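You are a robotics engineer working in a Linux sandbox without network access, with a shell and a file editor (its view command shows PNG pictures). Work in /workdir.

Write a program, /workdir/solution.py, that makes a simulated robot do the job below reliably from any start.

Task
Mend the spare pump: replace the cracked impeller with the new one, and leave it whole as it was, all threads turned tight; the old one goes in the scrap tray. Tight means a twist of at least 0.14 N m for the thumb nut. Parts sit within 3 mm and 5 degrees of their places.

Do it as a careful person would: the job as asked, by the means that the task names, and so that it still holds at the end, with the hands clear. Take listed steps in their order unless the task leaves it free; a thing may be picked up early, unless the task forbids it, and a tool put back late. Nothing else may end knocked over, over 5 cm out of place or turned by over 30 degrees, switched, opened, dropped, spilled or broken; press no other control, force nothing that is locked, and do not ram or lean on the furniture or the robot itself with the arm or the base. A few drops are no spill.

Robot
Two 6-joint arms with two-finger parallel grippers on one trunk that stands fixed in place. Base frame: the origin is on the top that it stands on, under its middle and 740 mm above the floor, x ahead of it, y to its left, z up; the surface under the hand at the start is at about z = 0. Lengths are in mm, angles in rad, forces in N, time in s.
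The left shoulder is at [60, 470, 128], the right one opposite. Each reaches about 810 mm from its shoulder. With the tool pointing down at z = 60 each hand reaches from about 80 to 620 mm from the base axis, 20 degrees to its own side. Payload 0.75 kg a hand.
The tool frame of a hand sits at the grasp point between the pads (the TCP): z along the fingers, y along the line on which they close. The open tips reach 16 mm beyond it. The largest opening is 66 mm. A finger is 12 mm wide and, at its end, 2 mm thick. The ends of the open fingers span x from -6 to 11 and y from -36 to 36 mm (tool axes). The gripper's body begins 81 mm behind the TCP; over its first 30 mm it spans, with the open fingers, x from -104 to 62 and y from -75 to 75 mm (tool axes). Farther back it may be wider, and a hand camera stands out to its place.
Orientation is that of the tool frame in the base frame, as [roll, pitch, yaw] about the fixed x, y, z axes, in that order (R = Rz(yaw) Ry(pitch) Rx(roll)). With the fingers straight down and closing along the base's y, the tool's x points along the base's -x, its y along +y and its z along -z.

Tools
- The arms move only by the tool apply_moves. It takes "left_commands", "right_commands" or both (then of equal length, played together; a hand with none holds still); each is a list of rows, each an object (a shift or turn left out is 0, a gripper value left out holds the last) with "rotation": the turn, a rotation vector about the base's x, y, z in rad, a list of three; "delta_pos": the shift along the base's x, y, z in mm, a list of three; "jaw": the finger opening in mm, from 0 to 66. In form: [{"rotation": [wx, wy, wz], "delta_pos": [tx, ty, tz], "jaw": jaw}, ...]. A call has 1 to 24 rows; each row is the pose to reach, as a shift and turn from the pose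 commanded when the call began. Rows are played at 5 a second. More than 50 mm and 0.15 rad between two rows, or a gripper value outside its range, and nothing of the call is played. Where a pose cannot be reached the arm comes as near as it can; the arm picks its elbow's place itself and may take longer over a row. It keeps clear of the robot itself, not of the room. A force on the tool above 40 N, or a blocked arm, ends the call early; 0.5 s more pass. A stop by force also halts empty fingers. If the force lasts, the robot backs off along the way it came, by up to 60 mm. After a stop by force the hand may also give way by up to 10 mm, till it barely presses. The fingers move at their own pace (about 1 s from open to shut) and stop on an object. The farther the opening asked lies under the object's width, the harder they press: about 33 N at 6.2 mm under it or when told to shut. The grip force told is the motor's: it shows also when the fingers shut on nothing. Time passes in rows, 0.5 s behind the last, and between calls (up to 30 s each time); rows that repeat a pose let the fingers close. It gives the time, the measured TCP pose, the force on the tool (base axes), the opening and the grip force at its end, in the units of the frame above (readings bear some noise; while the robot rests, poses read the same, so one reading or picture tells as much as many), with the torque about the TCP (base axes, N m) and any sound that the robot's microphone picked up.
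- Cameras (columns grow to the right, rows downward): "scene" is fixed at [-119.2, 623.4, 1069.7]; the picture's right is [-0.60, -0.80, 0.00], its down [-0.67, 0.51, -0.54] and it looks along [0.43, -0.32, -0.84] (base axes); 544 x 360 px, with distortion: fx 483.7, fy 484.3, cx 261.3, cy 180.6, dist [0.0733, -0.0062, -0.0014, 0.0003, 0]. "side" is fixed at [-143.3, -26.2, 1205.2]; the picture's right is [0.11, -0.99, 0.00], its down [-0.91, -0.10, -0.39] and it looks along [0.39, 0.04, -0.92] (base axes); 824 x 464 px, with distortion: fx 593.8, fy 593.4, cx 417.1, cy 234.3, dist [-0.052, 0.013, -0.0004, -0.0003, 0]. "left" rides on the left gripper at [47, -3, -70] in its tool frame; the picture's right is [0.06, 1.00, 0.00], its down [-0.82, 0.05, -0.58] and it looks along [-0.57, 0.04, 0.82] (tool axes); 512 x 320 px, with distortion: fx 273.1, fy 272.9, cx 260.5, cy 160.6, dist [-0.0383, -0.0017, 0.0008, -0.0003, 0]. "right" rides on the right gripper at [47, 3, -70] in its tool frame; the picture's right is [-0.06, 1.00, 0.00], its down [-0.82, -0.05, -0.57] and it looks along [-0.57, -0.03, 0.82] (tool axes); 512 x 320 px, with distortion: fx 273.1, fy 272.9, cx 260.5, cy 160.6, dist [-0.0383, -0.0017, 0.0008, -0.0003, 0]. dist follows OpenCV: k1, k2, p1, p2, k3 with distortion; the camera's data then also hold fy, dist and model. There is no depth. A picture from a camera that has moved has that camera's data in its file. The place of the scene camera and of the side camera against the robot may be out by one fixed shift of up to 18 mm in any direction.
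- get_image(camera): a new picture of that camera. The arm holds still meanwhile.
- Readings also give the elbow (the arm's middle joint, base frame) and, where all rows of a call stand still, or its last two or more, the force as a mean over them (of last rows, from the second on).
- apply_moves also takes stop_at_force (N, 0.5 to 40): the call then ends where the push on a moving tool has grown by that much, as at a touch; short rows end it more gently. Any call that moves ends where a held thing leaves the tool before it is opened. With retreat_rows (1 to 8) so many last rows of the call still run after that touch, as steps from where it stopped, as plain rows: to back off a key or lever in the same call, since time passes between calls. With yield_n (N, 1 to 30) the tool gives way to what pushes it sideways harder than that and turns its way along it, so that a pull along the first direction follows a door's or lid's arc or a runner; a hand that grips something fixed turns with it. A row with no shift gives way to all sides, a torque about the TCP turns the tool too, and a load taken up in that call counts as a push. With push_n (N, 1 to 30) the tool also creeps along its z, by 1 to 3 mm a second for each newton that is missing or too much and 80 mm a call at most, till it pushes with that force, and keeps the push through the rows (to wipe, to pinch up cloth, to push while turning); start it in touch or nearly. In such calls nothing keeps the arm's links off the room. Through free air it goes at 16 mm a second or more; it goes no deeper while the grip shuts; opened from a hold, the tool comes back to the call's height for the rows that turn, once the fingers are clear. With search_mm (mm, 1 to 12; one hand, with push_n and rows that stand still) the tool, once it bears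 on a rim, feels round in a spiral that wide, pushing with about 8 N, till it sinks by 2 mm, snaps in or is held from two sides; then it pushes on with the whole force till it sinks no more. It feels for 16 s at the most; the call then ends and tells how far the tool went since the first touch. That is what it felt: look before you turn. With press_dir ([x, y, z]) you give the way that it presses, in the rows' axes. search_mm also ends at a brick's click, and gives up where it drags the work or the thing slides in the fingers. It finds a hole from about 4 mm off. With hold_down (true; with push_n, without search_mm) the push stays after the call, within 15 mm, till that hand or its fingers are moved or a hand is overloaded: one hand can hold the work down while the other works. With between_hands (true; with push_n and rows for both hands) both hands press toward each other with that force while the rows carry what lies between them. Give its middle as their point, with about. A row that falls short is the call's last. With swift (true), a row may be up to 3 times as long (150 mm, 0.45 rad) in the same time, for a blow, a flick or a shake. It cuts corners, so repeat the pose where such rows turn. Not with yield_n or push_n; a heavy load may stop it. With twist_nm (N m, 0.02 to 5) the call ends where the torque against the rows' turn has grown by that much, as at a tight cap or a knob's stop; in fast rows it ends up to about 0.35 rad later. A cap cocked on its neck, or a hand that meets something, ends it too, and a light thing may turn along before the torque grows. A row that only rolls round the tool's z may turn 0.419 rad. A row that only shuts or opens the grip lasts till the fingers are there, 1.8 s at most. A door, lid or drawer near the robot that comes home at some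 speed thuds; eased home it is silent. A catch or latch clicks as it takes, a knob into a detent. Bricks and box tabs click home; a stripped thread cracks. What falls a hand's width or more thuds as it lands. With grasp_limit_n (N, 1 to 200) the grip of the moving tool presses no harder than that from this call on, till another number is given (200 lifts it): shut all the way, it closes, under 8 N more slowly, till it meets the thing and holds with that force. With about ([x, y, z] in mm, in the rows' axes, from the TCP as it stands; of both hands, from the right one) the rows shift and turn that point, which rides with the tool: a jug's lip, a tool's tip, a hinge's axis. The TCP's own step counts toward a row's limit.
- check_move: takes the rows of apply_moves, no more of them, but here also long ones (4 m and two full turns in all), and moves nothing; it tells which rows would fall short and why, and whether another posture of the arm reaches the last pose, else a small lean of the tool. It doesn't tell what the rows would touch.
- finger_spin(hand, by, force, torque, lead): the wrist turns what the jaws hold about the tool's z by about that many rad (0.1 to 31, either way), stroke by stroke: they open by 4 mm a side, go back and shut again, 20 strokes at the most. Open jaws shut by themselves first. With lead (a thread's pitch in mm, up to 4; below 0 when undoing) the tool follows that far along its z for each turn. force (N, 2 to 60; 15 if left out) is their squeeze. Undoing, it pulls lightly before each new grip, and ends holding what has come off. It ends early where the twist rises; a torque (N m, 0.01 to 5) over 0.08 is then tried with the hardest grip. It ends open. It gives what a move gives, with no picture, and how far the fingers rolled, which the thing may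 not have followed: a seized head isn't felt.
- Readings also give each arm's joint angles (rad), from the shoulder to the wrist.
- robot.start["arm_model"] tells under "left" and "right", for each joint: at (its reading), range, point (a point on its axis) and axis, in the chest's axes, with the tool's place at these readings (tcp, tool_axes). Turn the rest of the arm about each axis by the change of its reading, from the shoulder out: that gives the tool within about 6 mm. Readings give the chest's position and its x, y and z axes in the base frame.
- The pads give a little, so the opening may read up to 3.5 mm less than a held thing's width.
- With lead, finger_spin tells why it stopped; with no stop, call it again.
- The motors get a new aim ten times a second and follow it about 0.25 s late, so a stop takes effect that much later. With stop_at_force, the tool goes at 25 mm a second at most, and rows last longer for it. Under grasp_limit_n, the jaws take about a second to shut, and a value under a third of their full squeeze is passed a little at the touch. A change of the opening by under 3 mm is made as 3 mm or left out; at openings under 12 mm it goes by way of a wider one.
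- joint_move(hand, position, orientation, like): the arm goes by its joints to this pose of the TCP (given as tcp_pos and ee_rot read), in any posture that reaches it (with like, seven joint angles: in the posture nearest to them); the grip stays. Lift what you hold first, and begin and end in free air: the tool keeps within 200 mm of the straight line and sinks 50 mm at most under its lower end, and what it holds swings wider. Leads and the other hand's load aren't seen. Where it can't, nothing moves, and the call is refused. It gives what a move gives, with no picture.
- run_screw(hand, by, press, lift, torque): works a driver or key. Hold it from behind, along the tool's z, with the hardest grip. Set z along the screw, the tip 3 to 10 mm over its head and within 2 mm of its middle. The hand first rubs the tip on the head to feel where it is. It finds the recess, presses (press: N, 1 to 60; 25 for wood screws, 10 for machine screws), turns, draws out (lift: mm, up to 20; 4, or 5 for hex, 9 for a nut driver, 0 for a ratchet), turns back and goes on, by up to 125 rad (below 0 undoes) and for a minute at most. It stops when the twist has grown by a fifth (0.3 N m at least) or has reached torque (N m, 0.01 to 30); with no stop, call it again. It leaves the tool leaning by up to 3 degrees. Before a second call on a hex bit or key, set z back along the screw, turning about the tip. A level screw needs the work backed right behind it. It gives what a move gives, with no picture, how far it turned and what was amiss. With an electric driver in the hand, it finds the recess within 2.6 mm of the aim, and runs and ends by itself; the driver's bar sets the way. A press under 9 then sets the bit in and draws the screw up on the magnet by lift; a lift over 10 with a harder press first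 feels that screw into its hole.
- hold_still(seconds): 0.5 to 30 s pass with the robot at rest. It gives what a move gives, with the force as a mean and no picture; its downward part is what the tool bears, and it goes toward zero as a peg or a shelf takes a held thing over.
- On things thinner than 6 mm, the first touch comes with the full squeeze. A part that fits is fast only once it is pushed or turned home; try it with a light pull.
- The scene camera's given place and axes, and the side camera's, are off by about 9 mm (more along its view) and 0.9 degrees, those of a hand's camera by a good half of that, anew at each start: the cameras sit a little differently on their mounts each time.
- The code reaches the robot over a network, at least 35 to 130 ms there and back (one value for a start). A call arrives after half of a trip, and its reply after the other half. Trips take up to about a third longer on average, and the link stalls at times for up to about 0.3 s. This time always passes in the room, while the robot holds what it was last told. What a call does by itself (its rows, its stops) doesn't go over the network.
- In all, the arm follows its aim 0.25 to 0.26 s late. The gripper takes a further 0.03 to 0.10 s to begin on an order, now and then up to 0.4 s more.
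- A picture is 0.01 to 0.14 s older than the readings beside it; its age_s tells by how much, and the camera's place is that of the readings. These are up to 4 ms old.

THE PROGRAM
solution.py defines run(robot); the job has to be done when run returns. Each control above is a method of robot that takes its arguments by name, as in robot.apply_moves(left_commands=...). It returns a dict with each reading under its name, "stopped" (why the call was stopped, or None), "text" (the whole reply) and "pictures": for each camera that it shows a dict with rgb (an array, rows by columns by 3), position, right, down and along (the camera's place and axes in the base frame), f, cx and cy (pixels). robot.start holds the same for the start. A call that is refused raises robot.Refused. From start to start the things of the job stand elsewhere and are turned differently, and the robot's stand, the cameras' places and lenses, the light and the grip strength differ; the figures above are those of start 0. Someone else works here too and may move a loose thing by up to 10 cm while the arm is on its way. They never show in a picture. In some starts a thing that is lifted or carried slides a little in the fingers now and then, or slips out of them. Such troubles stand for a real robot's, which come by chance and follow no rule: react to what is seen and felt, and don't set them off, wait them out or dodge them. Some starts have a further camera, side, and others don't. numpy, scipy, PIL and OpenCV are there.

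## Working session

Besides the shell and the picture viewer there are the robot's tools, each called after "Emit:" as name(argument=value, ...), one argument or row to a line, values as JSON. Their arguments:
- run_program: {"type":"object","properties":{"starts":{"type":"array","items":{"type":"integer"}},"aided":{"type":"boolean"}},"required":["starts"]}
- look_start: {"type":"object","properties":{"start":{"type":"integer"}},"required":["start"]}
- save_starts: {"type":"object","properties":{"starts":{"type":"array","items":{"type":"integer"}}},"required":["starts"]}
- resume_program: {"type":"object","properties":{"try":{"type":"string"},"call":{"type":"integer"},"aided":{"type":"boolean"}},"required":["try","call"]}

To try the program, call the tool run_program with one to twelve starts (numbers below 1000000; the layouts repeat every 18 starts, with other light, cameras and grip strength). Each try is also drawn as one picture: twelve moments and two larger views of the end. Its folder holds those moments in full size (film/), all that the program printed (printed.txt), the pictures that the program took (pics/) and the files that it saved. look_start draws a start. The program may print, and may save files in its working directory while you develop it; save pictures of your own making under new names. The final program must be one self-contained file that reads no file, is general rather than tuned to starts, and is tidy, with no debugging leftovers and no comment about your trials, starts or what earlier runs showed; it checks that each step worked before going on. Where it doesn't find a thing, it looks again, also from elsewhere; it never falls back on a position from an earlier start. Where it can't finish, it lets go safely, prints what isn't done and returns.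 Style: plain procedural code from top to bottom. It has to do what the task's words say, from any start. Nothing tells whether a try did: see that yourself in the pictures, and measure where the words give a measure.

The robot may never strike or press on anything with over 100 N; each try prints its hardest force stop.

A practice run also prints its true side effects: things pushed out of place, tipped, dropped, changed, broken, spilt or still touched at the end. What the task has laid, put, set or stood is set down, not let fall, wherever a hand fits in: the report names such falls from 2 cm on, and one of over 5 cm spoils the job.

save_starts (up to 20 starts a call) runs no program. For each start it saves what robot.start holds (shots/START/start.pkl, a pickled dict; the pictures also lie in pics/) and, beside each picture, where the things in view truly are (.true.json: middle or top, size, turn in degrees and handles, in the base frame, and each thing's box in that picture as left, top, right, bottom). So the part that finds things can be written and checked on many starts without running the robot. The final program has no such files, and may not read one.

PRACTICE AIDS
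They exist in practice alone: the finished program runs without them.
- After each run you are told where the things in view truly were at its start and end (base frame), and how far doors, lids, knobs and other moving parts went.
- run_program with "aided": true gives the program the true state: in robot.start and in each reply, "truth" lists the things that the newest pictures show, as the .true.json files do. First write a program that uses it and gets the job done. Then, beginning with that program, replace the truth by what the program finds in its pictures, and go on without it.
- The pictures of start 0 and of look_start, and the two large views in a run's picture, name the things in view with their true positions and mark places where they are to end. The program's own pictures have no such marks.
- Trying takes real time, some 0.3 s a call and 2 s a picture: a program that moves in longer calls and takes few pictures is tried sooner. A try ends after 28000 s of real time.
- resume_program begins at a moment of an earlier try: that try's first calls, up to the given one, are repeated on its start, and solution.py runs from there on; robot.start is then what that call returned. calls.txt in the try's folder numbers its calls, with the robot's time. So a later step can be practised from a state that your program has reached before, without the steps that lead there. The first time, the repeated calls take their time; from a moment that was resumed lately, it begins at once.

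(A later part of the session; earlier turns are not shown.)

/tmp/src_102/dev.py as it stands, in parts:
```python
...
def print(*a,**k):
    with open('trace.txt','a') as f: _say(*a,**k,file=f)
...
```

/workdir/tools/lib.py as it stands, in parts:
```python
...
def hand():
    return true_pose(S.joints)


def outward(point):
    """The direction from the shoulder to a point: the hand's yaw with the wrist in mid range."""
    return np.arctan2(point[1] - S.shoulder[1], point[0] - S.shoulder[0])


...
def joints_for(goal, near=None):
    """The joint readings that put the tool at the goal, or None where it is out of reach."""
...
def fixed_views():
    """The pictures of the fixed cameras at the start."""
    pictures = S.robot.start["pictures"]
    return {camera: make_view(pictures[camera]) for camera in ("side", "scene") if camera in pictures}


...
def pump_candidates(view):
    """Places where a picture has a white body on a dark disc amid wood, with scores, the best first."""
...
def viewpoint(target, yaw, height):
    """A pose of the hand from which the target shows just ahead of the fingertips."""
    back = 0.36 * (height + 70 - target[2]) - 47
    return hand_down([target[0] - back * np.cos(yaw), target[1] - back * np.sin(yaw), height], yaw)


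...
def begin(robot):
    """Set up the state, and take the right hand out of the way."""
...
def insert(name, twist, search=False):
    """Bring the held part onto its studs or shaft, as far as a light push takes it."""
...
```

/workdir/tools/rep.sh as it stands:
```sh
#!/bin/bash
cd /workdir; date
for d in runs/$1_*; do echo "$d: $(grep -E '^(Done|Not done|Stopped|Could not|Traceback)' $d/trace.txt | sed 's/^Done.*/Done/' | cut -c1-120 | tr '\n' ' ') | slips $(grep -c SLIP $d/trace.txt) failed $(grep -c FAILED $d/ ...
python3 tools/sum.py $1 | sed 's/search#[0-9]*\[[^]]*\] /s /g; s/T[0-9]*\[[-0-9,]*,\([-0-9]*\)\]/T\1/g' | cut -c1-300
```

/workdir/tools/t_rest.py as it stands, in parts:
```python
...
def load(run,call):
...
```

View /workdir/view/out.png

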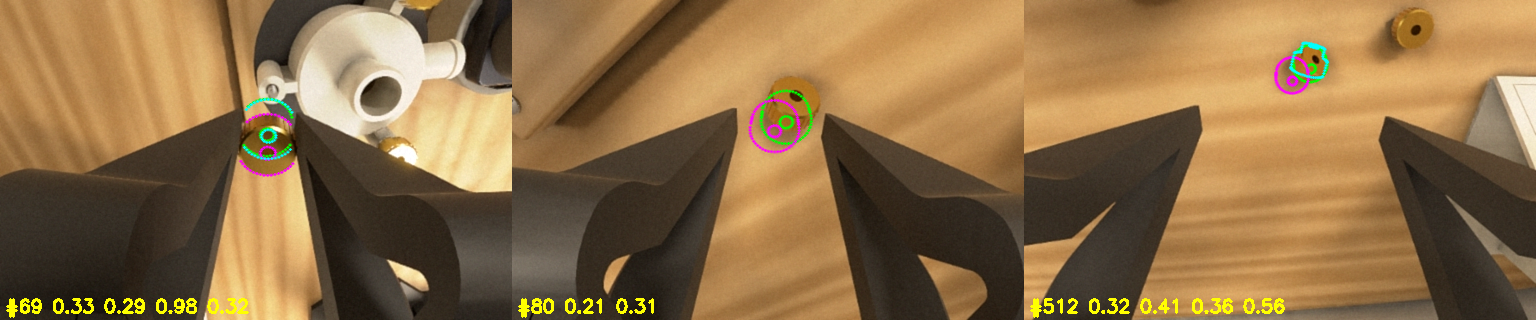

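```bash
cd /workdir && for f in runs/0[89]*_*/trace.txt runs/102_*/trace.txt; do awk -v f=$f '/== park/{p=1;buf=""} p{buf=buf "\n" $0} p&&/fit_resting/{p=0; for(i=1;i<=NF;i++) if($i=="share"&&$(i+1)<0.6&&($0~/nut|cap/)) print f buf}' $f; done | cut -c1-170; echo; for f in runs/0[89]*_*/trace.txt runs/102_*/trace.txt; do awk '/== park.*nut/{p=1} p&&/feel_down/{p=0; print $4}' $f; done | python3 -c "
import sys,numpy as np
a=np.array([float(x) for x in sys.stdin]); print(len(a),np.percentile(a,[0,5,25,50,75,95,100]))"
```

```text
runs/094_start75/trace.txt
CK 219 == park third nut
   #227 t418 feel_down(0.0,) -0.7 hand [ 67.82 138.07  20.94] lean [ 0.2  -0.06] yaw127.7 F [-1.7, 1.1, 10.9] Tz -0.01 jaw 19.7 lead [ 2.7 -0.  -5.7]
   #231 fit_resting third nut share 0.00 [310.31 345.4    0.01] moved [-1.91  0.7   0.  ] tilt 0 yaw 128.1
runs/097_start4012/trace.txt
CK 161 == park second nut
   #163 apply_moves | heard: thud / stopped in row 1 (left hand): the held thing left the tool; the commanded pose is now the measured one
CK 163 == let_go second nut
CK 163 == find_again second nut second nut
SLIP second nut at [133.02  47.08 177.13] rel [-18.88  45.75]
   #167 pump fit 0.96 [-0.33  0.02  0.11] [ 0.34 -0.37  0.27]
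   #167 on_seat second nut rise None shares [0.96 0.19 0.14 0.14 0.14 0.36 0.22 0.32 0.21]
   #170 fit_resting second nut share 0.00 [133.43  43.74  83.  ] moved [ 0.5  -3.42  0.  ] tilt 0 yaw 38.4
runs/102_start7000/trace.txt
CK 69 == park first nut
   #70 t144 roll(2.23,)  hand [ 53.52   1.65 204.1 ] lean [-3.47 -1.06] yaw-46.3 F [-2.0, 6.3, -3.6] Tz 0.04 jaw 19.4 lead [ 0.3 -0.8 -1.4]
   #76 t152 feel_down(-0.0,) 1.5 hand [134.56  19.64  23.32] lean [-0.5   0.06] yaw-37.3 F [-0.2, 1.6, 9.3] Tz -0.03 jaw 19.4 lead [ 0.6 -1.1 -7.5]
   #80 fit_resting first nut share 0.21 [287.41  28.96  -0.  ] moved [-0.93  7.14  0.  ] tilt 0 yaw -31.2
runs/102_start7015/trace.txt
CK 131 == park second nut
   #132 apply_moves | heard: thud / stopped in row 1 (left hand): the held thing left the tool; the commanded pose is now the measured one
CK 132 == let_go second nut
CK 132 == find_again second nut second nut
SLIP second nut at [121.9  189.19 166.85] rel [-18.37  48.63]
   #136 pump fit 0.94 [-0.24  0.08  0.07] [-0.51 -0.57  0.43]
   #136 on_seat second nut rise None shares [0.94 0.19 0.19 0.18 0.14 0.17 0.26 0.25 0.24]
   #138 fit_resting second nut share 0.00 [119.8  191.93  83.  ] moved [-2.08  2.98  0.  ] tilt 0 yaw 47.9
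runs/102_start7017/trace.txt
CK 74 == park first nut
   #75 t150 roll(3.61,)  hand [ 45.16  -2.36 187.33] lean [0.22 0.7 ] yaw-119.0 F [2.3, -5.1, 1.5] Tz 0.01 jaw 20.0 lead [2.7 0.4 7.3]
   #82 t160 feel_down(0.0,) -0.9 hand [-137.     16.79   20.85] lean [-0.38 -0.23] yaw-151.0 F [-0.5, 2.2, 13.6] Tz 0.0 jaw 20.0 lead [ 1.6 -0.9 -3.2]
   #86 fit_resting first nut share 0.00 [  9.87 165.76  -0.  ] moved [-0.76  1.01  0.  ] tilt 0 yaw -146.1

142 [-4.7 -1.1 -0.4  0.1  0.5  1.3  3.8]
```

Emit:
run_program(
  starts=[8010,8011,8012,8013,8014,8016,8018,8019,8020,8021,8024,8027],
)

```text
start 8010: the program ran to its end; ended at 1351 s after 866 calls; force stops 0; side effects: none; picture: runs/103_start8010/film.png
truly, at the start (base frame, mm): new impeller middle [397.0, 198.0, 11.0], turned -115.0 degrees; pump housing middle [245.0, 200.0, 117.0], turned -90.0 degrees; thumb nut middle [298.0, 200.0, 132.0], turned -90.0 degrees; thumb nut middle [230.0, 244.0, 132.0], turned -90.0 degrees; thumb nut middle [230.0, 156.0, 132.0], turned -90.0 degrees; scrap top [259.0, 66.0, 4.0], turned 178.0 degrees; leaflet middle [554.0, 503.0, 133.0], turned -94.0 degrees
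truly, at the end (base frame, mm): new impeller middle [250.0, 200.0, 96.0], turned -90.0 degrees; pump housing middle [246.0, 201.0, 117.0], turned -90.0 degrees; shaft cap middle [250.0, 200.0, 114.0], turned -62.0 degrees; thumb nut middle [298.0, 200.0, 132.0], turned -158.0 degrees; thumb nut middle [230.0, 244.0, 132.0], turned -50.0 degrees; thumb nut middle [230.0, 156.0, 132.0], turned 152.0 degrees; cracked impeller middle [250.0, 71.0, 15.0], turned -25.0 degrees; scrap top [259.0, 66.0, 4.0], turned 178.0 degrees; leaflet middle [554.0, 503.0, 133.0], turned -94.0 degrees

start 8011: the program ran to its end; ended at 1266 s after 829 calls; force stops 0; side effects: none; picture: runs/103_start8011/film.png
truly, at the start (base frame, mm): new impeller middle [278.0, 148.0, 11.0], turned 79.0 degrees; pump housing middle [145.0, 150.0, 117.0], turned -90.0 degrees; thumb nut middle [198.0, 150.0, 132.0], turned -90.0 degrees; thumb nut middle [130.0, 194.0, 132.0], turned -90.0 degrees; thumb nut middle [130.0, 106.0, 132.0], turned -90.0 degrees; scrap top [135.0, -70.0, 4.0], turned -90.0 degrees; leaflet middle [316.0, 569.0, 133.0], turned -93.0 degrees
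truly, at the end (base frame, mm): new impeller middle [150.0, 150.0, 96.0], turned 90.0 degrees; pump housing middle [145.0, 150.0, 117.0], turned -89.0 degrees; shaft cap middle [150.0, 150.0, 114.0], turned -94.0 degrees; thumb nut middle [198.0, 150.0, 132.0], turned -142.0 degrees; thumb nut middle [130.0, 194.0, 132.0], turned -160.0 degrees; thumb nut middle [130.0, 106.0, 132.0], turned -164.0 degrees; cracked impeller middle [132.0, -51.0, 15.0], turned -68.0 degrees; scrap top [135.0, -70.0, 4.0], turned -90.0 degrees; leaflet middle [316.0, 569.0, 133.0], turned -93.0 degrees

start 8012: the program ran to its end; ended at 1362 s after 894 calls; force stops 0; side effects: none; picture: runs/103_start8012/film.png
truly, at the start (base frame, mm): new impeller middle [66.0, 134.0, 11.0], turned 161.0 degrees; pump housing middle [195.0, 100.0, 117.0], turned -90.0 degrees; thumb nut middle [248.0, 100.0, 132.0], turned -90.0 degrees; thumb nut middle [180.0, 144.0, 132.0], turned -90.0 degrees; thumb nut middle [180.0, 56.0, 132.0], turned -90.0 degrees; scrap top [185.0, -120.0, 4.0], turned -90.0 degrees; leaflet middle [491.0, 420.0, 133.0], turned -94.0 degrees
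truly, at the end (base frame, mm): new impeller middle [200.0, 100.0, 96.0], turned -180.0 degrees; pump housing middle [195.0, 101.0, 117.0], turned -90.0 degrees; shaft cap middle [200.0, 100.0, 114.0], turned 119.0 degrees; thumb nut middle [248.0, 100.0, 132.0], turned 45.0 degrees; thumb nut middle [180.0, 144.0, 132.0], turned 123.0 degrees; thumb nut middle [180.0, 56.0, 132.0], turned 129.0 degrees; cracked impeller middle [178.0, -92.0, 15.0], turned -90.0 degrees; scrap top [185.0, -120.0, 4.0], turned -90.0 degrees; leaflet middle [491.0, 420.0, 133.0], turned -94.0 degrees

start 8013: the program ran to its end; ended at 1264 s after 846 calls; force stops 0; side effects: none; picture: runs/103_start8013/film.png
truly, at the start (base frame, mm): new impeller middle [369.0, 162.0, 11.0], turned -120.0 degrees; pump housing middle [245.0, 200.0, 117.0], turned -90.0 degrees; shaft cap middle [250.0, 200.0, 114.0], turned -90.0 degrees; thumb nut middle [298.0, 200.0, 132.0], turned -90.0 degrees; thumb nut middle [230.0, 244.0, 132.0], turned -90.0 degrees; thumb nut middle [230.0, 156.0, 132.0], turned -90.0 degrees; cracked impeller middle [250.0, 200.0, 96.0], turned -90.0 degrees; scrap top [235.0, -20.0, 4.0], turned -90.0 degrees; leaflet middle [471.0, 595.0, 133.0], turned -92.0 degrees
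truly, at the end (base frame, mm): new impeller middle [250.0, 200.0, 96.0], turned -91.0 degrees; pump housing middle [245.0, 201.0, 117.0], turned -90.0 degrees; shaft cap middle [250.0, 200.0, 114.0], turned -12.0 degrees; thumb nut middle [298.0, 200.0, 132.0], turned -152.0 degrees; thumb nut middle [230.0, 244.0, 132.0], turned 20.0 degrees; thumb nut middle [230.0, 156.0, 132.0], turned 149.0 degrees; cracked impeller middle [231.0, -5.0, 15.0], turned -58.0 degrees; scrap top [235.0, -20.0, 4.0], turned -90.0 degrees

start 8014: the program ran to its end; ended at 1322 s after 872 calls; force stops 0; side effects: none; picture: runs/103_start8014/film.png
truly, at the start (base frame, mm): new impeller middle [284.0, 312.0, 11.0], turned 168.0 degrees; pump housing middle [245.0, 150.0, 117.0], turned -90.0 degrees; thumb nut middle [298.0, 150.0, 132.0], turned -90.0 degrees; thumb nut middle [230.0, 194.0, 132.0], turned -90.0 degrees; thumb nut middle [230.0, 106.0, 132.0], turned -90.0 degrees; scrap top [235.0, -70.0, 4.0], turned -90.0 degrees; leaflet middle [548.0, 417.0, 133.0], turned -88.0 degrees
truly, at the end (base frame, mm): new impeller middle [250.0, 150.0, 96.0], turned 180.0 degrees; pump housing middle [245.0, 150.0, 117.0], turned -90.0 degrees; shaft cap middle [250.0, 150.0, 114.0], turned -87.0 degrees; thumb nut middle [298.0, 150.0, 132.0], turned -166.0 degrees; thumb nut middle [230.0, 194.0, 132.0], turned 156.0 degrees; thumb nut middle [230.0, 106.0, 132.0], turned -33.0 degrees; cracked impeller middle [229.0, -51.0, 15.0], turned -85.0 degrees; scrap top [235.0, -70.0, 4.0], turned -90.0 degrees; leaflet middle [548.0, 417.0, 133.0], turned -88.0 degrees

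start 8016: the program ran to its end; ended at 1394 s after 889 calls; force stops 0; side effects: none; picture: runs/103_start8016/film.png
truly, at the start (base frame, mm): new impeller middle [318.0, 285.0, 11.0], turned -131.0 degrees; pump housing middle [195.0, 100.0, 117.0], turned -90.0 degrees; shaft cap middle [200.0, 100.0, 114.0], turned -90.0 degrees; thumb nut middle [248.0, 100.0, 132.0], turned -90.0 degrees; thumb nut middle [180.0, 144.0, 132.0], turned -90.0 degrees; thumb nut middle [180.0, 56.0, 132.0], turned -90.0 degrees; scrap top [185.0, -120.0, 4.0], turned -90.0 degrees; leaflet middle [508.0, 426.0, 133.0], turned -87.0 degrees
truly, at the end (base frame, mm): new impeller middle [200.0, 100.0, 96.0], turned 180.0 degrees; pump housing middle [195.0, 101.0, 117.0], turned -90.0 degrees; shaft cap middle [200.0, 100.0, 114.0], turned -88.0 degrees; thumb nut middle [248.0, 100.0, 132.0], turned -148.0 degrees; thumb nut middle [180.0, 144.0, 132.0], turned -159.0 degrees; thumb nut middle [180.0, 56.0, 132.0], turned 116.0 degrees; cracked impeller middle [179.0, -95.0, 15.0], turned -90.0 degrees; scrap top [185.0, -120.0, 4.0], turned -90.0 degrees; leaflet middle [508.0, 426.0, 133.0], turned -87.0 degrees

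start 8018: the program ran to its end; ended at 1409 s after 905 calls; force stops 0; side effects: none; picture: runs/103_start8018/film.png
truly, at the start (base frame, mm): new impeller middle [225.0, 276.0, 11.0], turned 4.0 degrees; pump housing middle [195.0, 100.0, 117.0], turned -90.0 degrees; thumb nut middle [248.0, 100.0, 132.0], turned -90.0 degrees; thumb nut middle [180.0, 144.0, 132.0], turned -90.0 degrees; thumb nut middle [180.0, 56.0, 132.0], turned -90.0 degrees; scrap top [185.0, -120.0, 4.0], turned -90.0 degrees; leaflet middle [397.0, 334.0, 133.0], turned -90.0 degrees
truly, at the end (base frame, mm): new impeller middle [200.0, 100.0, 96.0], turned 0.0 degrees; pump housing middle [196.0, 100.0, 117.0], turned -90.0 degrees; shaft cap middle [200.0, 100.0, 114.0], turned -91.0 degrees; thumb nut middle [248.0, 100.0, 132.0], turned -95.0 degrees; thumb nut middle [180.0, 144.0, 132.0], turned -159.0 degrees; thumb nut middle [180.0, 56.0, 132.0], turned -96.0 degrees; cracked impeller middle [177.0, -102.0, 15.0], turned -90.0 degrees; scrap top [185.0, -120.0, 4.0], turned -90.0 degrees; leaflet middle [397.0, 334.0, 133.0], turned -90.0 degrees

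start 8019: the program ran to its end; ended at 1505 s after 991 calls; force stops 0; side effects: none; picture: runs/103_start8019/film.png
truly, at the start (base frame, mm): new impeller middle [345.0, 28.0, 11.0], turned 47.0 degrees; pump housing middle [195.0, 50.0, 117.0], turned -90.0 degrees; shaft cap middle [200.0, 50.0, 114.0], turned -90.0 degrees; thumb nut middle [248.0, 50.0, 132.0], turned -90.0 degrees; thumb nut middle [180.0, 94.0, 132.0], turned -90.0 degrees; thumb nut middle [180.0, 6.0, 132.0], turned -90.0 degrees; scrap top [185.0, -170.0, 4.0], turned -90.0 degrees; scrap tray middle [185.0, -170.0, 14.0], turned -90.0 degrees; leaflet middle [419.0, 428.0, 133.0], turned -82.0 degrees
truly, at the end (base frame, mm): new impeller middle [200.0, 50.0, 96.0], turned 90.0 degrees; pump housing middle [196.0, 50.0, 117.0], turned -90.0 degrees; shaft cap middle [200.0, 50.0, 114.0], turned -68.0 degrees; thumb nut middle [248.0, 50.0, 132.0], turned -144.0 degrees; thumb nut middle [180.0, 94.0, 132.0], turned 90.0 degrees; thumb nut middle [180.0, 6.0, 132.0], turned -6.0 degrees; cracked impeller middle [180.0, -158.0, 15.0], turned -92.0 degrees; scrap top [185.0, -172.0, 4.0], turned -90.0 degrees; leaflet middle [419.0, 428.0, 133.0], turned -82.0 degrees; scrap tray middle [185.0, -172.0, 14.0], turned -90.0 degrees

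start 8020: the program ran to its end; ended at 1358 s after 840 calls; force stops 0; side effects: none; picture: runs/103_start8020/film.png
truly, at the start (base frame, mm): new impeller middle [315.0, 383.0, 11.0], turned -133.0 degrees; pump housing middle [245.0, 150.0, 117.0], turned -90.0 degrees; thumb nut middle [298.0, 150.0, 132.0], turned -90.0 degrees; thumb nut middle [230.0, 194.0, 132.0], turned -90.0 degrees; thumb nut middle [230.0, 106.0, 132.0], turned -90.0 degrees; scrap top [235.0, -70.0, 4.0], turned -90.0 degrees; leaflet middle [542.0, 437.0, 133.0], turned -83.0 degrees
truly, at the end (base frame, mm): new impeller middle [250.0, 150.0, 96.0], turned -180.0 degrees; pump housing middle [246.0, 150.0, 117.0], turned -90.0 degrees; shaft cap middle [250.0, 150.0, 114.0], turned -85.0 degrees; thumb nut middle [298.0, 150.0, 132.0], turned -150.0 degrees; thumb nut middle [230.0, 194.0, 132.0], turned 45.0 degrees; thumb nut middle [230.0, 106.0, 132.0], turned 31.0 degrees; cracked impeller middle [228.0, -51.0, 15.0], turned -58.0 degrees; scrap top [235.0, -70.0, 4.0], turned -90.0 degrees; leaflet middle [542.0, 437.0, 133.0], turned -83.0 degrees

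start 8021: the program ran to its end; ended at 1406 s after 892 calls; force stops 0; side effects: none; picture: runs/103_start8021/film.png
truly, at the start (base frame, mm): new impeller middle [270.0, 343.0, 11.0], turned -110.0 degrees; pump housing middle [245.0, 200.0, 117.0], turned -90.0 degrees; shaft cap middle [250.0, 200.0, 114.0], turned -90.0 degrees; thumb nut middle [298.0, 200.0, 132.0], turned -90.0 degrees; thumb nut middle [230.0, 244.0, 132.0], turned -90.0 degrees; thumb nut middle [230.0, 156.0, 132.0], turned -90.0 degrees; scrap top [235.0, -20.0, 4.0], turned -90.0 degrees; leaflet middle [528.0, 390.0, 133.0], turned -98.0 degrees
truly, at the end (base frame, mm): new impeller middle [250.0, 200.0, 96.0], turned -90.0 degrees; pump housing middle [245.0, 201.0, 117.0], turned -90.0 degrees; shaft cap middle [250.0, 200.0, 114.0], turned -67.0 degrees; thumb nut middle [298.0, 200.0, 132.0], turned 27.0 degrees; thumb nut middle [230.0, 244.0, 132.0], turned 9.0 degrees; thumb nut middle [230.0, 156.0, 132.0], turned -26.0 degrees; cracked impeller middle [234.0, 0.0, 15.0], turned -81.0 degrees; scrap top [235.0, -20.0, 4.0], turned -90.0 degrees; leaflet middle [528.0, 390.0, 133.0], turned -98.0 degrees

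start 8024: the program ran to its end; ended at 29 s after 17 calls; force stops 0; side effects: none; picture: runs/103_start8024/film.png
truly, at the start (base frame, mm): new impeller middle [305.0, 16.0, 11.0], turned -29.0 degrees; pump housing middle [145.0, 50.0, 117.0], turned -90.0 degrees; shaft cap middle [150.0, 50.0, 114.0], turned -90.0 degrees; thumb nut middle [198.0, 50.0, 132.0], turned -90.0 degrees; thumb nut middle [130.0, 94.0, 132.0], turned -90.0 degrees; thumb nut middle [130.0, 6.0, 132.0], turned -90.0 degrees; scrap top [135.0, -170.0, 4.0], turned -90.0 degrees; scrap tray middle [135.0, -170.0, 14.0], turned -90.0 degrees; leaflet middle [390.0, 364.0, 133.0], turned -96.0 degrees
truly, at the end (base frame, mm): new impeller middle [305.0, 16.0, 11.0], turned -29.0 degrees; pump housing middle [145.0, 50.0, 117.0], turned -90.0 degrees; shaft cap middle [150.0, 50.0, 114.0], turned -90.0 degrees; thumb nut middle [198.0, 50.0, 132.0], turned -90.0 degrees; thumb nut middle [130.0, 94.0, 132.0], turned -90.0 degrees; thumb nut middle [130.0, 6.0, 132.0], turned -90.0 degrees; scrap top [135.0, -170.0, 4.0], turned -90.0 degrees; leaflet middle [390.0, 364.0, 133.0], turned -96.0 degrees

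start 8027: the program ran to its end; ended at 1368 s after 899 calls; force stops 0; side effects: none; picture: runs/103_start8027/film.png
truly, at the start (base frame, mm): new impeller middle [153.0, 279.0, 11.0], turned -108.0 degrees; pump housing middle [145.0, 150.0, 117.0], turned -90.0 degrees; thumb nut middle [198.0, 150.0, 132.0], turned -90.0 degrees; thumb nut middle [130.0, 194.0, 132.0], turned -90.0 degrees; thumb nut middle [130.0, 106.0, 132.0], turned -90.0 degrees; scrap top [135.0, -70.0, 4.0], turned -90.0 degrees; leaflet middle [385.0, 322.0, 133.0], turned -95.0 degrees
truly, at the end (base frame, mm): new impeller middle [150.0, 150.0, 96.0], turned 180.0 degrees; pump housing middle [146.0, 150.0, 117.0], turned -90.0 degrees; shaft cap middle [150.0, 150.0, 114.0], turned -121.0 degrees; thumb nut middle [198.0, 150.0, 132.0], turned 36.0 degrees; thumb nut middle [130.0, 194.0, 132.0], turned -52.0 degrees; thumb nut middle [130.0, 106.0, 132.0], turned 105.0 degrees; cracked impeller middle [129.0, -51.0, 15.0], turned -69.0 degrees; scrap top [135.0, -70.0, 4.0], turned -90.0 degrees; leaflet middle [385.0, 322.0, 133.0], turned -95.0 degrees
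```

```bash
cd /workdir && cut -c1-220 runs/103_start8024/trace.txt; ls runs/103_start8024/pics; tools/rep.sh 103 | cut -c1-200
```

```text
   #1 apply_moves | right joints allow a turn about the tool's z of: [2.967, -2.967]
   #7 pump fit 0.36 [0.03 0.03 0.07] [ 0.08 -0.1  -0.13]
   #7 pump fit 0.35 [ 0.83 -1.7  -0.02] [ 0.78 -0.48 -3.03]
   #7 pump fit 0.35 [ 1.68 -1.11  2.24] [-1.9   3.56  7.26]
   #7 pump fit 0.34 [ 0.23  0.49 -0.1 ] [-0.14  0.06  0.25]
   #13 FAILED the pump was not found <- <module> run run run look_round find_pump
Stopped: the pump was not found.
CK 13 == let_go 
Not done: take the first nut off; take the second nut off; take the third nut off; take the housing off; take the cap off; set the old impeller down in the scrap tray; put the new impeller on; put the cap on; put the hou
000_left.json
000_left.png
000_right.json
000_right.png
000_scene.json
000_scene.png
000_side.json
000_side.png
005_left.json
005_left.png
007_left.json
007_left.png
008_left.json
008_left.png
011_left.json
011_left.png
013_left.json
013_left.png
016_left.json
016_left.png
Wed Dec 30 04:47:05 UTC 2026
runs/103_start8010: Done  | slips 0 failed 0 | pop snap 
runs/103_start8011: Done  | slips 0 failed 0 | pop snap 
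runs/103_start8012: Done  | slips 0 failed 0 | pop snap 
runs/103_start8013: Done  | slips 0 failed 0 | pop snap 
runs/103_start8014: Done  | slips 0 failed 0 | pop snap 
runs/103_start8016: Done  | slips 0 failed 0 | pop snap 
runs/103_start8018: Done  | slips 0 failed 1 | pop snap 
runs/103_start8019: Done  | slips 1 failed 0 | pop snap 
runs/103_start8020: Done  | slips 0 failed 0 | pop snap 
runs/103_start8021: Done  | slips 1 failed 0 | pop thud  snap 
runs/103_start8024: Stopped: the pump was not found. Not done: take the first nut off; take the second nut off; take the third nut off; take the housing off; take the cap of  | slips 0 failed 1 | 
runs/103_start8027: Done  | slips 0 failed 0 | pop snap 
103_start8010 r0.3 r-0.1 r-0.0 s T26 r0.4 T29 r0.5 s T25 r0.4 DONE
103_start8011 s r-0.0 r0.1 WIDE WIDE r0.1 T31 r0.2 T27 r0.2 T24 r0.2 DONE
103_start8012 r0.4 r0.1 r0.1 WIDE T27 r0.2 T25 r0.5 T24 r0.6 DONE
103_start8013 r0.2 r-0.0 r0.0 T31 r0.0 T28 r0.2 s T28 r0.4 DONE
103_start8014 s r0.6 r-0.0 r0.2 T23 r0.1 T26 r0.3 T24 r0.2 DONE
103_start8016 r0.0 r-0.3 r0.0 s T25 r0.4 s T27 r0.4 T24 r0.4 DONE
103_start8018 WIDE #348 FAILED the arm met something on its way <- see_through push_on fetch travel go let_go348 s r0.3 r-0.3 r0.2 T25 r0.4 s s T0 T24 r0.1 T28 r0.3 DONE
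103_start8019 let_go310 SLIP old impeller at [189.82 47.48 111.09] rel [-0.5 2.51] after let_go310 r11.0 r0.3 r0.0 r0.1 T2 T29 r0.3 T26 r0.3 T24 r0.5 DONE
103_start8020 s r0.1 r0.0 r0.1 s T25 r0.4 T22 r0.5 T30 r1.1 DONE
103_start8021 #340 apply_moves | heard: thud / stopped in row 3 (left hand let_go340 SLIP new impeller at [279.53 339.65 168.8 ] rel [ 16.83 145.98] after let_go340 s r0.2 r0.0 r-0.0 T25 r0.4 s T27 r0
103_start8024 #13 FAILED the pump was not found <- <module> run run run look_round find_pump Stopped: the pump was not found. let_go13
103_start8027 r0.3 r-0.2 r0.2 s T22 r0.3 T29 r0.2 T27 r0.3 DONE
```

```bash
cd /workdir && cat src/50_calib.py
```

```text
# ---------------------------------------------------------------- calibration

def calibrate_mount(views, stated):
    """Where the camera sits on the hand, from the outline of the fingers in its pictures."""
    def finger_edges(view, mount):
        points, normals = [], []
        for side in (-1, 1):
            corners = finger_corners(view.opening, side)
            for start, end, count in zip(corners, corners[1:], (24, 1, 8, 24)):
                points.append(start + (np.arange(count)[:, None] + 1) / (count + 1) * (end - start))
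                way = np.diff(project(view, apply(inv(mount), [start, end])), axis=0)[0]
                normals.append(np.tile(side * np.array([-way[1], way[0]]) / norm(way), (count, 1)))
        return apply(inv(mount), np.vstack(points)), np.vstack(normals)

    across = np.arange(-12, 12.1, 1.0)
    moves = np.stack(np.meshgrid(across, across, 2 * across), -1).reshape(-1, 3)
    score = 0
    for view in views:
        points, normals = finger_edges(view, stated)
        uv = project(view, points - moves[:, None])
        bright = cv2.GaussianBlur(view.colour[..., 0], (0, 0), 1.5)
        score = score + np.clip(sample(bright, uv + 2 * normals) - sample(bright, uv - 2 * normals), -0.5, 0.5).mean(1)
    six = np.r_[0, 0, 0, moves[score.argmax()]]
    for reach in (6, 3, 2):
        seen = []
        for view in views:
            points, normals = finger_edges(view, stated @ nudge(six))
            steps = np.arange(-reach - 1, reach + 1.01, 0.25)
            line = project(view, points)[:, None] + normals[:, None] * steps[:, None]
            profile = np.exp(sample(view.colour[..., 0], line))
            rise = profile[:, 8:] - profile[:, :-8]
            edge = line[np.arange(len(line)), rise.argmax(1) + 4]
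            seen.append((view, edge, normals, (rise.max(1) > 15) & (sample(view.blind, edge, 1) < 0.1)))

        def gaps(six):
            mount = stated @ nudge(six)
            return np.concatenate([six[:3] / 0.01] + [
                ((project(view, finger_edges(view, mount)[0]) - edge) * normals).sum(1)[good]
                for view, edge, normals, good in seen])

        fit = least_squares(gaps, six, loss="cauchy", f_scale=reach / 4, x_scale=[0.01] * 3 + [1] * 3)
        six = fit.x
    if np.mean(np.abs(fit.fun) < 1) < 0.7:
        raise Failed("the hand camera does not show the fingers clearly")
    return stated @ nudge(six)


def calibrate_arm():
    """Fit the joints' offsets and the pump's place to all sightings of the pump so far."""
    def gaps(values):
        pump = shift(*values[6:8]) @ spin(values[8])
        out = [values[:6] / [0.02, 0.02, 0.02, 0.06, 0.06, 0.06]]
        for joints, camera in S.sightings:
            error = difference(pump @ camera @ shift(z=100), arm(joints + values[:6])[0] @ S.mount @ shift(z=100))
            out.append(error / ([0.004] * 3 + [0.8] * 3))
        return np.concatenate(out)

    fit = least_squares(gaps, np.r_[S.offsets, S.pump[:2, 3], heading(S.pump)], loss="soft_l1",
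                        x_scale=[0.01] * 6 + [1, 1, 0.01])
    S.offsets, S.pump, S.correction = fit.x[:6], shift(*fit.x[6:8]) @ spin(fit.x[8]), frame()
    return fit.fun[6:].reshape(-1, 6)


def fit_pump(view, pose, turn_slack, shift_slack, reach, others=()):
    """Fit the pump to a picture; the slacks are taken about a point at the housing's top."""
    pivot = shift(z=120)
    shape = placed(pump_shape(), inv(pivot))
    start = slide_onto_edges(view, shape, pose @ pivot, reach, others)
    reaches = (10, 8, 6, 4, 3, 2) if reach > 15 else (5, 3, 2)
    found, share = fit_shape(view, shape, start, [turn_slack] * 3 + [shift_slack] * 3, others, reaches, pose @ pivot)
    return found @ inv(pivot), share


def fixed_views():
    """The pictures of the fixed cameras at the start."""
    pictures = S.robot.start["pictures"]
    return {camera: make_view(pictures[camera]) for camera in ("side", "scene") if camera in pictures}


def wood_colour(view):
    warm = view.colour[..., 1]
    return np.median(view.colour[(warm > 0.45) & (warm < 1.0)], 0)


def pump_candidates(view):
    """Places where a picture has a white body on a dark disc amid wood, with scores, the best first."""
    bright, warm = view.colour[..., 0], view.colour[..., 1]
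    wood_bright, wood_warm = wood_colour(view)[:2]
    plain = np.clip((wood_warm - warm - 0.05) / 0.25, 0, 1)
    light = np.clip((bright - wood_bright + 0.65) / 0.3, 0, 1)
    maps = np.array([plain * light, plain * (1 - light), 1 - plain], np.float32)
    surfaces = [np.vstack([rings((20, 30), (123,)), rings((36,), (95, 110))]),
                np.vstack([rings((44, 52), (84,)), rings((58,), (79,))]), rings((78, 95), (18,))]
    scored, tile = [], np.mgrid[0:80:4.0, 0:80:4.0, 0:1].reshape(3, -1).T
    for x in np.arange(0, 600, 80.0):
        for y in np.arange(-400, 700, 80.0):
            patch, score = tile + [x, y, 0], 1
            for image, points in zip(maps, surfaces):
                points = points[~hidden(points, view.pose[:3, 3] - patch.mean(0), pump_shape())]
                uv = pixels(view, patch[:, None] + points)
                clear = 1 - sample(view.blind, uv, 1)
                score = score * (sample(image, uv) * clear).sum(1) / np.maximum(clear.sum(1), 0.7 * len(points) + 1)
            scored.append((score.max(), patch[score.argmax()]))
    best = []
    for score, place in sorted(scored, key=lambda entry: -entry[0]):
        if score > 0.2 and all(norm(place - other) > 60 for _, other in best):
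            best.append((score, place))
    return best[:3]


def recognise_pump(view):
    """The pump's pose in a picture whose camera pose is known only roughly, or None."""
    best, best_share = None, 0.62
    for _, place in pump_candidates(view):
        sight = place + [0, 0, 110] - view.pose[:3, 3]
        trials = [shift(*(place + sight / norm(sight) * along)) @ spin(yaw)
                  for along in (0, -18, 18) for yaw in np.arange(0, 2 * np.pi, np.pi / 12)]
        rough = [fit_shape(view, placed(pump_shape(), shift(z=-110)), pose @ shift(z=110), [0.1] * 3 + [20] * 3,
                           reaches=(10, 6, 3)) for pose in trials]
        for pose, _ in sorted(rough, key=lambda trial: -trial[1])[:4]:
            pose, share = fit_pump(view, pose @ shift(z=-110), 0.1, 20, 16)
            if share > best_share and pose[2, 2] > 0.97 and abs(apply(pose, [0, 0, 110])[2] - 110) < 45:
                best, best_share = pose, share
        if best is not None:
            break
    return best


def viewpoint(target, yaw, height):
    """A pose of the hand from which the target shows just ahead of the fingertips."""
    back = 0.36 * (height + 70 - target[2]) - 47
    return hand_down([target[0] - back * np.cos(yaw), target[1] - back * np.sin(yaw), height], yaw)


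def find_pump(start):
    """Find the pump with the fixed cameras, then with the hand's, and calibrate on it."""
    stated = inv(hand()) @ make_view(start["pictures"]["left"]).pose
    guesses = [guess for view in fixed_views().values() for guess in pump_candidates(view)]
    places = [place for _, place in sorted(guesses, key=lambda guess: -guess[0])[:2]]
    places += [np.array([x, y, 0.0]) for x in (200, 330) for y in (130, 280, -20)]
    high = max(hand()[2, 3], 310)
    for place in places:
        goal = viewpoint(place + [0, 0, 100], outward(place) + 0.6, high)
        if joints_for(goal) is None or norm(goal[:2, 3]) < 150:
            continue
        go(goal)
        if S.mount is None:
            set_jaw(30)
            narrow = look()
            set_jaw(66)
            S.mount = calibrate_mount([make_finger_view(start), narrow, look()], stated)
        view = look()
        pose = recognise_pump(view)
        if pose is not None:
            break
    else:
        raise Failed("the pump was not found")
    S.pump = shift(*apply(pose, [0, 0, 110])[:2]) @ spin(heading(pose))
    S.sightings = [(view.joints, inv(pose) @ view.pose)]
    calibrate_arm()
    views = [view]
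    for turn_by, height in ((1.5, 290), (2.6, 240), (0.0, 210), (-1.2, 290), (-2.5, 240)):
        centre = apply(S.pump, [0, 0, 100])
        go(viewpoint(centre, outward(centre) + turn_by, height))
        views.append(look())
        pose, share = fit_pump(views[-1], S.pump, 0.03, 8, 24)
        if share > 0.62:
            S.sightings.append((S.joints, inv(pose) @ views[-1].pose))
            calibrate_arm()
    if len(S.sightings) < 4:
        raise Failed("the pump does not show clearly enough to calibrate on")
    return [aim_view(view) for view in views]


def make_finger_view(start):
    view = make_view(start["pictures"]["left"])
    view.opening = start["left_opening"]
    return view


def sight_pump():
    """Look at the pump and correct the hand's pose by it. Returns the picture."""
    view = look()
    for reach in (6, 20):
        pose, share = fit_pump(view, S.pump, 0.004, 2.0, reach, held_shape())
        if share > 0.55:
            S.correction = S.at_pump = S.pump @ inv(pose) @ S.correction
            return aim_view(view)
    raise Failed("the pump does not show where it was")


def begin(robot):
    """Set up the state, and take the right hand out of the way."""
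    start = robot.start
    S.robot, S.model, S.chest = robot, start["arm_model"]["left"], start["chest position"]
    S.shoulder = np.array(S.model["point"][0][:2])
    S.limits = np.array(S.model["range"])[JOINTS] + [0.1, -0.1]
    S.offsets, S.correction, S.at_pump, S.mount, S.held = np.zeros(6), frame(), frame(), None, None
    S.seats = {name: item.seat for name, item in PARTS.items() if name != "new impeller"}
    S.fitted, S.places, S.tray, S.idle, S.width, S.snapped = dict(S.seats), {}, None, [], 0, False
    read(start)
    S.sag, S.aim = SAG, S.joints + SAG
    away = np.array([260, -470, 325]) - start["right_tcp_pos"]
    if away[1] < -50:
        read(robot.apply_moves(right_commands=[{"delta_pos": (away * k / 16).tolist()} for k in range(1, 17)]))
```

```bash
cd /workdir && python3 - <<'EOF'
from PIL import Image
d='runs/103_start8024/pics/'
fs=['000_side','000_scene','007_left','008_left','011_left','013_left']
im=Image.new('RGB',(1536,704))
for k,f in enumerate(fs):
    a=Image.open(d+f+'.png').convert('RGB'); a.thumbnail((512,352)); im.paste(a,(512*(k%3),352*(k//3)))
im.save('view/out.png')
EOF
cat src/20_vision.py
```

```text
# ---------------------------------------------------------------- pictures

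# Columns: brightness, red against blue ("warm"), green against both.
CHANNELS = np.array([[1 / 3, 1, -0.5], [1 / 3, 0, 1], [1 / 3, -1, -0.5]], np.float32)


def project(view, points):
    """Pixels of points that are given in the camera's frame."""
    depth = np.maximum(points[..., 2], 1.0)
    x, y = points[..., 0] / depth, points[..., 1] / depth
    k1, k2, p1, p2 = view.dist[:4]
    r2 = np.minimum(x * x + y * y, 2.0)
    k = 1 + k1 * r2 + k2 * r2 * r2
    u = x * k + 2 * p1 * x * y + p2 * (r2 + 2 * x * x)
    v = y * k + p1 * (r2 + 2 * y * y) + 2 * p2 * x * y
    return np.stack([u, v], -1) * view.focal + view.centre


def pixels(view, points):
    return project(view, apply(inv(view.pose), points))


def sample(image, uv, outside=None):
    """Values of an image at an array of pixels of any shape."""
    flat = uv.reshape(-1, 2).astype(np.float32)
    grid = np.resize(flat, (len(flat) // 1024 + 1, 1024, 2))
    border = cv2.BORDER_REPLICATE if outside is None else cv2.BORDER_CONSTANT
    values = cv2.remap(image, grid, None, cv2.INTER_LINEAR, borderMode=border, borderValue=outside or 0)
    return values.reshape((-1,) + image.shape[2:])[:len(flat)].reshape(uv.shape[:-1] + image.shape[2:])


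def make_view(picture):
    """A picture, also in the three CHANNELS, with its camera."""
    rgb = cv2.GaussianBlur(picture["rgb"].astype(np.float32), (0, 0), 0.6) + 25
    axes = np.array([picture["right"], picture["down"], picture["along"]]).T
    return SimpleNamespace(
        rgb=rgb, colour=np.log(rgb) @ CHANNELS,
        pose=frame(turn(rotvec(axes)), picture["position"]),
        focal=np.array([picture["f"], picture.get("fy", picture["f"])]),
        centre=np.array([picture["cx"], picture["cy"]]),
        dist=np.array(picture.get("dist", np.zeros(5)), float),
        blind=np.pad(np.zeros(np.array(rgb.shape[:2]) - 6, np.float32), 3, constant_values=1))


# ---------------------------------------------------------------- fitting shapes to pictures
# A shape is a list of items (kind, pose, sizes...). "drum" and "block" are solids that hide
# what lies behind them; the other kinds are edges that should show in a picture: a "line", a
# cylinder's "sides", a "ring", its "near" or "far" half, or the half that outlines a "top" or "bottom".

def placed(shape, pose):
    return [(item[0], pose @ item[1]) + item[2:] for item in shape]


def solids(shape):
    return [item for item in shape if item[0] in ("drum", "block")]


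def rings(radii, heights, count=24):
    angle = np.arange(count) * 2 * np.pi / count
    return np.array([(r * np.cos(a), r * np.sin(a), z) for r in radii for z in heights for a in angle])


def hull(shape):
    """Points round both ends of each of a shape's drums."""
    return np.vstack([apply(item[1], rings(item[2:3], item[3:], 12)) for item in shape if item[0] == "drum"])


def hidden(points, eye, shape):
    """Which of the points the solids of a shape hide from the eye."""
    out = np.zeros(len(points), bool)
    for kind, pose, *size in solids(shape):
        local = inv(pose)
        start = apply(local, eye)
        ray = apply(local, points) - start
        length = norm(ray, axis=1)
        ray = ray / length[:, None] + 1e-9
        if kind == "drum":
            radius, bottom, top = size
            a = ray[:, 0] ** 2 + ray[:, 1] ** 2
            b = ray[:, :2] @ start[:2]
            root = np.sqrt(np.maximum(b * b - a * (start[:2] @ start[:2] - (radius - 0.15) ** 2), 0))
            ends = (np.array([[bottom + 0.1], [top - 0.1]]) - start[2]) / ray[:, 2]
            enter = np.maximum((-b - root) / a, ends.min(0))
            leave = np.minimum((-b + root) / a, ends.max(0))
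        else:
            ends = (np.array([np.add(size[0], 0.1), np.add(size[1], -0.1)])[:, None] - start) / ray
            enter, leave = ends.min(0).max(1), ends.max(0).min(1)
        out |= (leave > np.maximum(enter, 0)) & (enter < length - 0.6)
    return out


def outline(shape, eye):
    """Points along the edges of a shape as seen from the eye, and the edges' directions there."""
    points, directions = [np.zeros((0, 3))], [np.zeros((0, 3))]
    for kind, pose, *size in shape:
        if kind in ("drum", "block"):
            continue
        x, y, z = apply(inv(pose), eye)
        steps = (np.arange(size[-1]) + 0.5) / size[-1]
        if kind == "line":
            start, end = np.array(size[:2], float)
            along = start + steps[:, None] * (end - start)
            way = np.tile((end - start) / norm(end - start), (len(steps), 1))
        elif kind == "sides":
            radius, bottom, top = size[:3]
            if np.hypot(x, y) < 1.3 * radius:
                continue
            angle = np.repeat(np.arctan2(y, x) + np.array([1, -1]) * np.arccos(radius / np.hypot(x, y)), len(steps))
            along = np.c_[radius * np.cos(angle), radius * np.sin(angle), np.tile(bottom + steps * (top - bottom), 2)]
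            way = np.tile([0.0, 0.0, 1.0], (len(angle), 1))
        else:
            radius, height = size[:2]
            angle = 2 * np.pi * steps
            near = x * np.cos(angle) + y * np.sin(angle) > radius
            halves = {"ring": near | ~near, "near": near, "far": ~near,
                      "top": near ^ (z > height), "bottom": near ^ (z < height)}
            angle = angle[halves[kind]]
            along = np.c_[radius * np.cos(angle), radius * np.sin(angle), np.full(len(angle), height)]
            way = np.c_[-np.sin(angle), np.cos(angle), np.zeros(len(angle))]
        points.append(apply(pose, along))
        directions.append(way @ pose[:3, :3].T)
    return np.vstack(points), np.vstack(directions)


def edges_in_view(view, shape, pose, others=()):
    """The edge points of a shape that the camera can see, their pixels and their normals."""
    to_camera = inv(view.pose) @ pose
    eye = inv(to_camera)[:3, 3]
    points, directions = outline(shape, eye)
    uv = project(view, apply(to_camera, points))
    along = project(view, apply(to_camera, points + 0.1 * directions)) - uv
    normal = along[:, ::-1] * [1, -1] / (norm(along, axis=1)[:, None] + 1e-9)
    seen = sample(view.blind, uv, 1) < 0.1
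    seen[seen] = ~hidden(points[seen], eye, list(shape) + placed(others, inv(pose)))
    return points[seen], uv[seen], normal[seen]


def edge_offsets(view, uv, normal, reach):
    """For each point, how far along its normal the picture has steps in colour (inf: none)."""
    steps = np.arange(-reach - 1.5, reach + 1.51, 0.5)
    line = uv[:, None] + normal[:, None] * steps[:, None]
    aside = (normal[:, ::-1] * [1, -1])[:, None]
    profile = np.mean([sample(view.rgb, line + k * aside) for k in (-1, 0, 1)], 0)
    profile = profile / profile.mean(1)[:, None] @ CHANNELS
    slope = norm(profile[:, 4:] - profile[:, :-4], axis=2) / 2
    before, here, after = slope[:, :-2], slope[:, 1:-1], slope[:, 2:]
    peak = (here >= before) & (here > after) & (here > 0.03) & (here > 0.3 * slope.max(1)[:, None])
    offset = steps[3:-3] + 0.25 * (before - after) / np.minimum(before - 2 * here + after, -1e-9)
    return np.where(peak, offset, np.inf)


def slide_onto_edges(view, shape, pose, reach, others=()):
    """The pose shifted across the view to where the shape's outline meets the most contrast."""
    points, uv, normal = edges_in_view(view, shape, pose, others)
    if len(points) < 10:
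        return pose
    keep = slice(None, None, len(points) // 200 + 1)
    grid = np.linspace(-reach, reach, 2 * int(reach / 1.5) + 1)
    moves = np.stack(np.meshgrid(grid, grid), -1).reshape(-1, 2)
    at, across = uv[keep, None] + moves, 1.5 * normal[keep, None]
    smooth = cv2.GaussianBlur(view.colour, (0, 0), 1.0)
    contrast = norm(sample(smooth, at + across) - sample(smooth, at - across), axis=2)
    best = moves[(np.minimum(contrast, 0.3) * (1 - sample(view.blind, at, 1))).mean(0).argmax()]
    depth = np.median(apply(inv(view.pose) @ pose, points)[:, 2])
    return shift(*view.pose[:3, :2] @ (best * depth / view.focal)) @ pose


def fit_shape(view, shape, pose, slack, others=(), reaches=(6, 4, 3, 2), prior=None):
    """Fit a shape's pose to the picture's edges, held to the prior by the six slacks.

    Returns the pose and the share of the shape's visible edges that the picture shows.
    """
    prior = pose if prior is None else prior
    stiffness = 1 / np.square(slack)
    to_camera = inv(view.pose)
    for reach in reaches:
        points, uv, normal = edges_in_view(view, shape, pose, others)
        if len(points) < 12:
            return pose, 0.0
        offsets = edge_offsets(view, uv, normal, reach)
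        for _ in range(4):
            now = project(view, apply(to_camera @ pose, points))
            gaps = offsets - ((now - uv) * normal).sum(1)[:, None]
            gap = np.clip(gaps[np.arange(len(gaps)), np.abs(gaps).argmin(1)], -99, 99)
            weight = (np.abs(gap) < reach) / (1 + (3 * gap / reach) ** 2)
            slope = np.stack([((project(view, apply(to_camera @ pose @ nudge(e), points)) - now) * normal).sum(1)
                              for e in np.eye(6) * 1e-4], 1) / 1e-4
            off = inv(prior) @ pose
            pull = stiffness * np.r_[rotvec(off), off[:3, 3]]
            pose = pose @ nudge(np.linalg.solve(slope.T @ (slope * weight[:, None]) + np.diag(stiffness),
                                                slope.T @ (weight * gap) - pull))
    return pose, float(np.mean(np.abs(gap) < 1.0))


def best_of(fits):
    return max(fits, key=lambda fit: fit[1])
```

View /workdir/view/out.png

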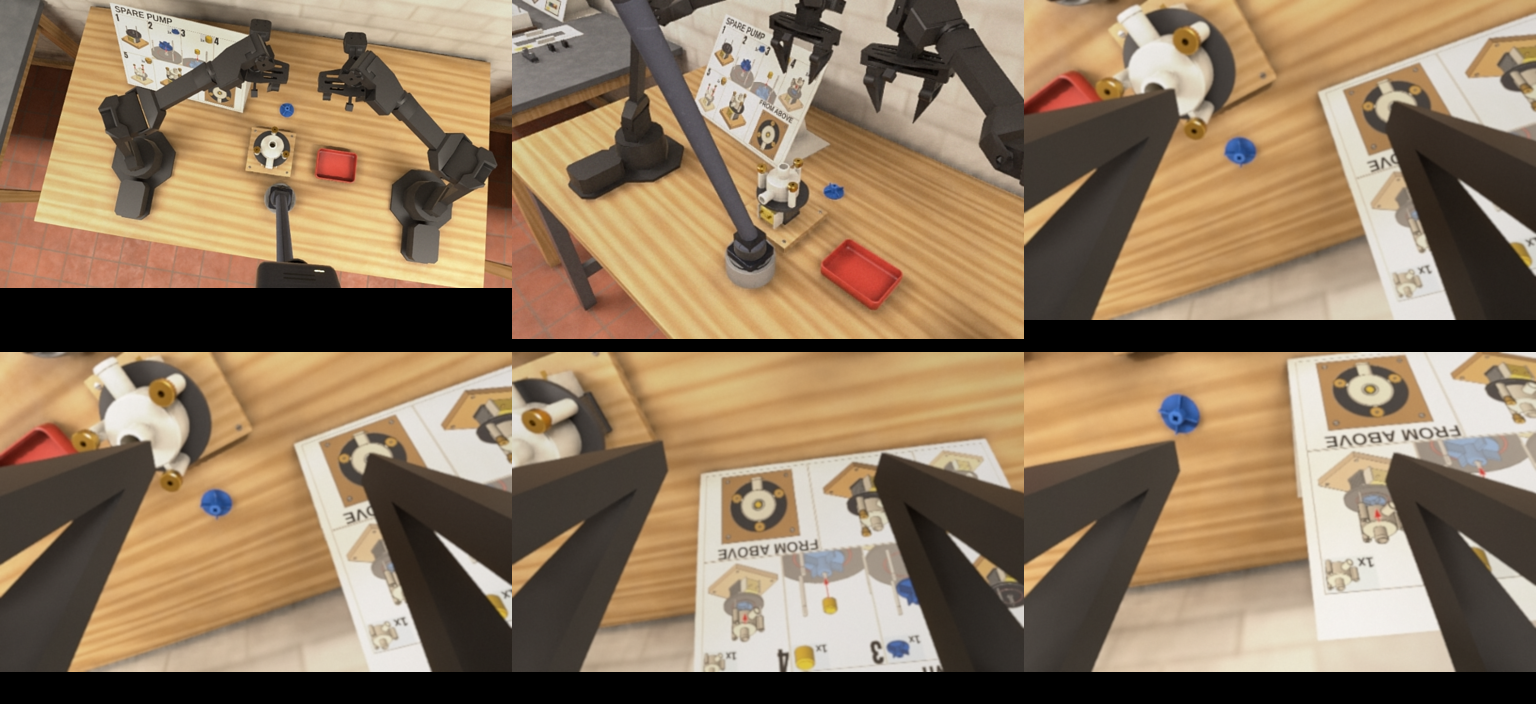

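Emit:
save_starts(
  starts=[8024],
)

```text
shots/8024: start.pkl, pics/000_scene.true.json, pics/000_right.true.json, pics/000_left.true.json, pics/000_side.true.json
```

```bash
cd /workdir && ls shots | tr '\n' ' '; cat > /tmp/d.py <<'EOF'
import sys,pickle,glob; sys.path.insert(0,'/workdir/tools')
from lib import *
import lib
np.set_printoptions(precision=2,suppress=True,linewidth=200)
class R:
    def apply_moves(s,**k): return s.start
def setup(n):
    r=R(); r.start=pickle.load(open('/workdir/shots/%s/start.pkl'%n,'rb')); r.start.setdefault('text',''); begin(r); return r.start
if __name__=='__main__':
    st=setup(8024); print(st['left_tcp_pos'],st['left_ee_rot'])
    for c,v in fixed_views().items():
        for sc,p in pump_candidates(v):
            g=viewpoint(p+[0,0,100],outward(p)+0.6,max(hand()[2,3],310)); print(c,sc,p,g[:3,3],joints_for(g))
    zs=[]
    for n in glob.glob('/workdir/shots/*/start.pkl'):
        s=pickle.load(open(n,'rb')); zs.append(s['left_tcp_pos'])
    zs=np.array(zs); print(len(zs)); print(np.percentile(zs,[0,10,50,90,100],axis=0))
EOF
python3 /tmp/d.py
```

```text
0 1 10 11 12 13 14 15 16 17 2 3 4 5 6 7 8 8024 9 [265.1, 114.9, 300.0] [3.128, -0.009, 3.138]
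side 0.57348615 [160.  52.   0.] [120.12  88.12 310.  ] [1.42 0.14 1.11 0.   1.89 0.68]
scene 0.49852747 [160.  40.   0.] [120.35  76.37 310.  ] [1.42 0.19 1.05 0.   1.9  0.68]
scene 0.21057382 [556. 172.   0.] [502.29 168.83 310.  ] None
19
[[251.7  114.9  300.  ]
 [263.86 163.36 300.48]
 [302.1  348.5  301.8 ]
 [346.78 428.64 355.2 ]
 [389.4  437.9  363.7 ]]
```

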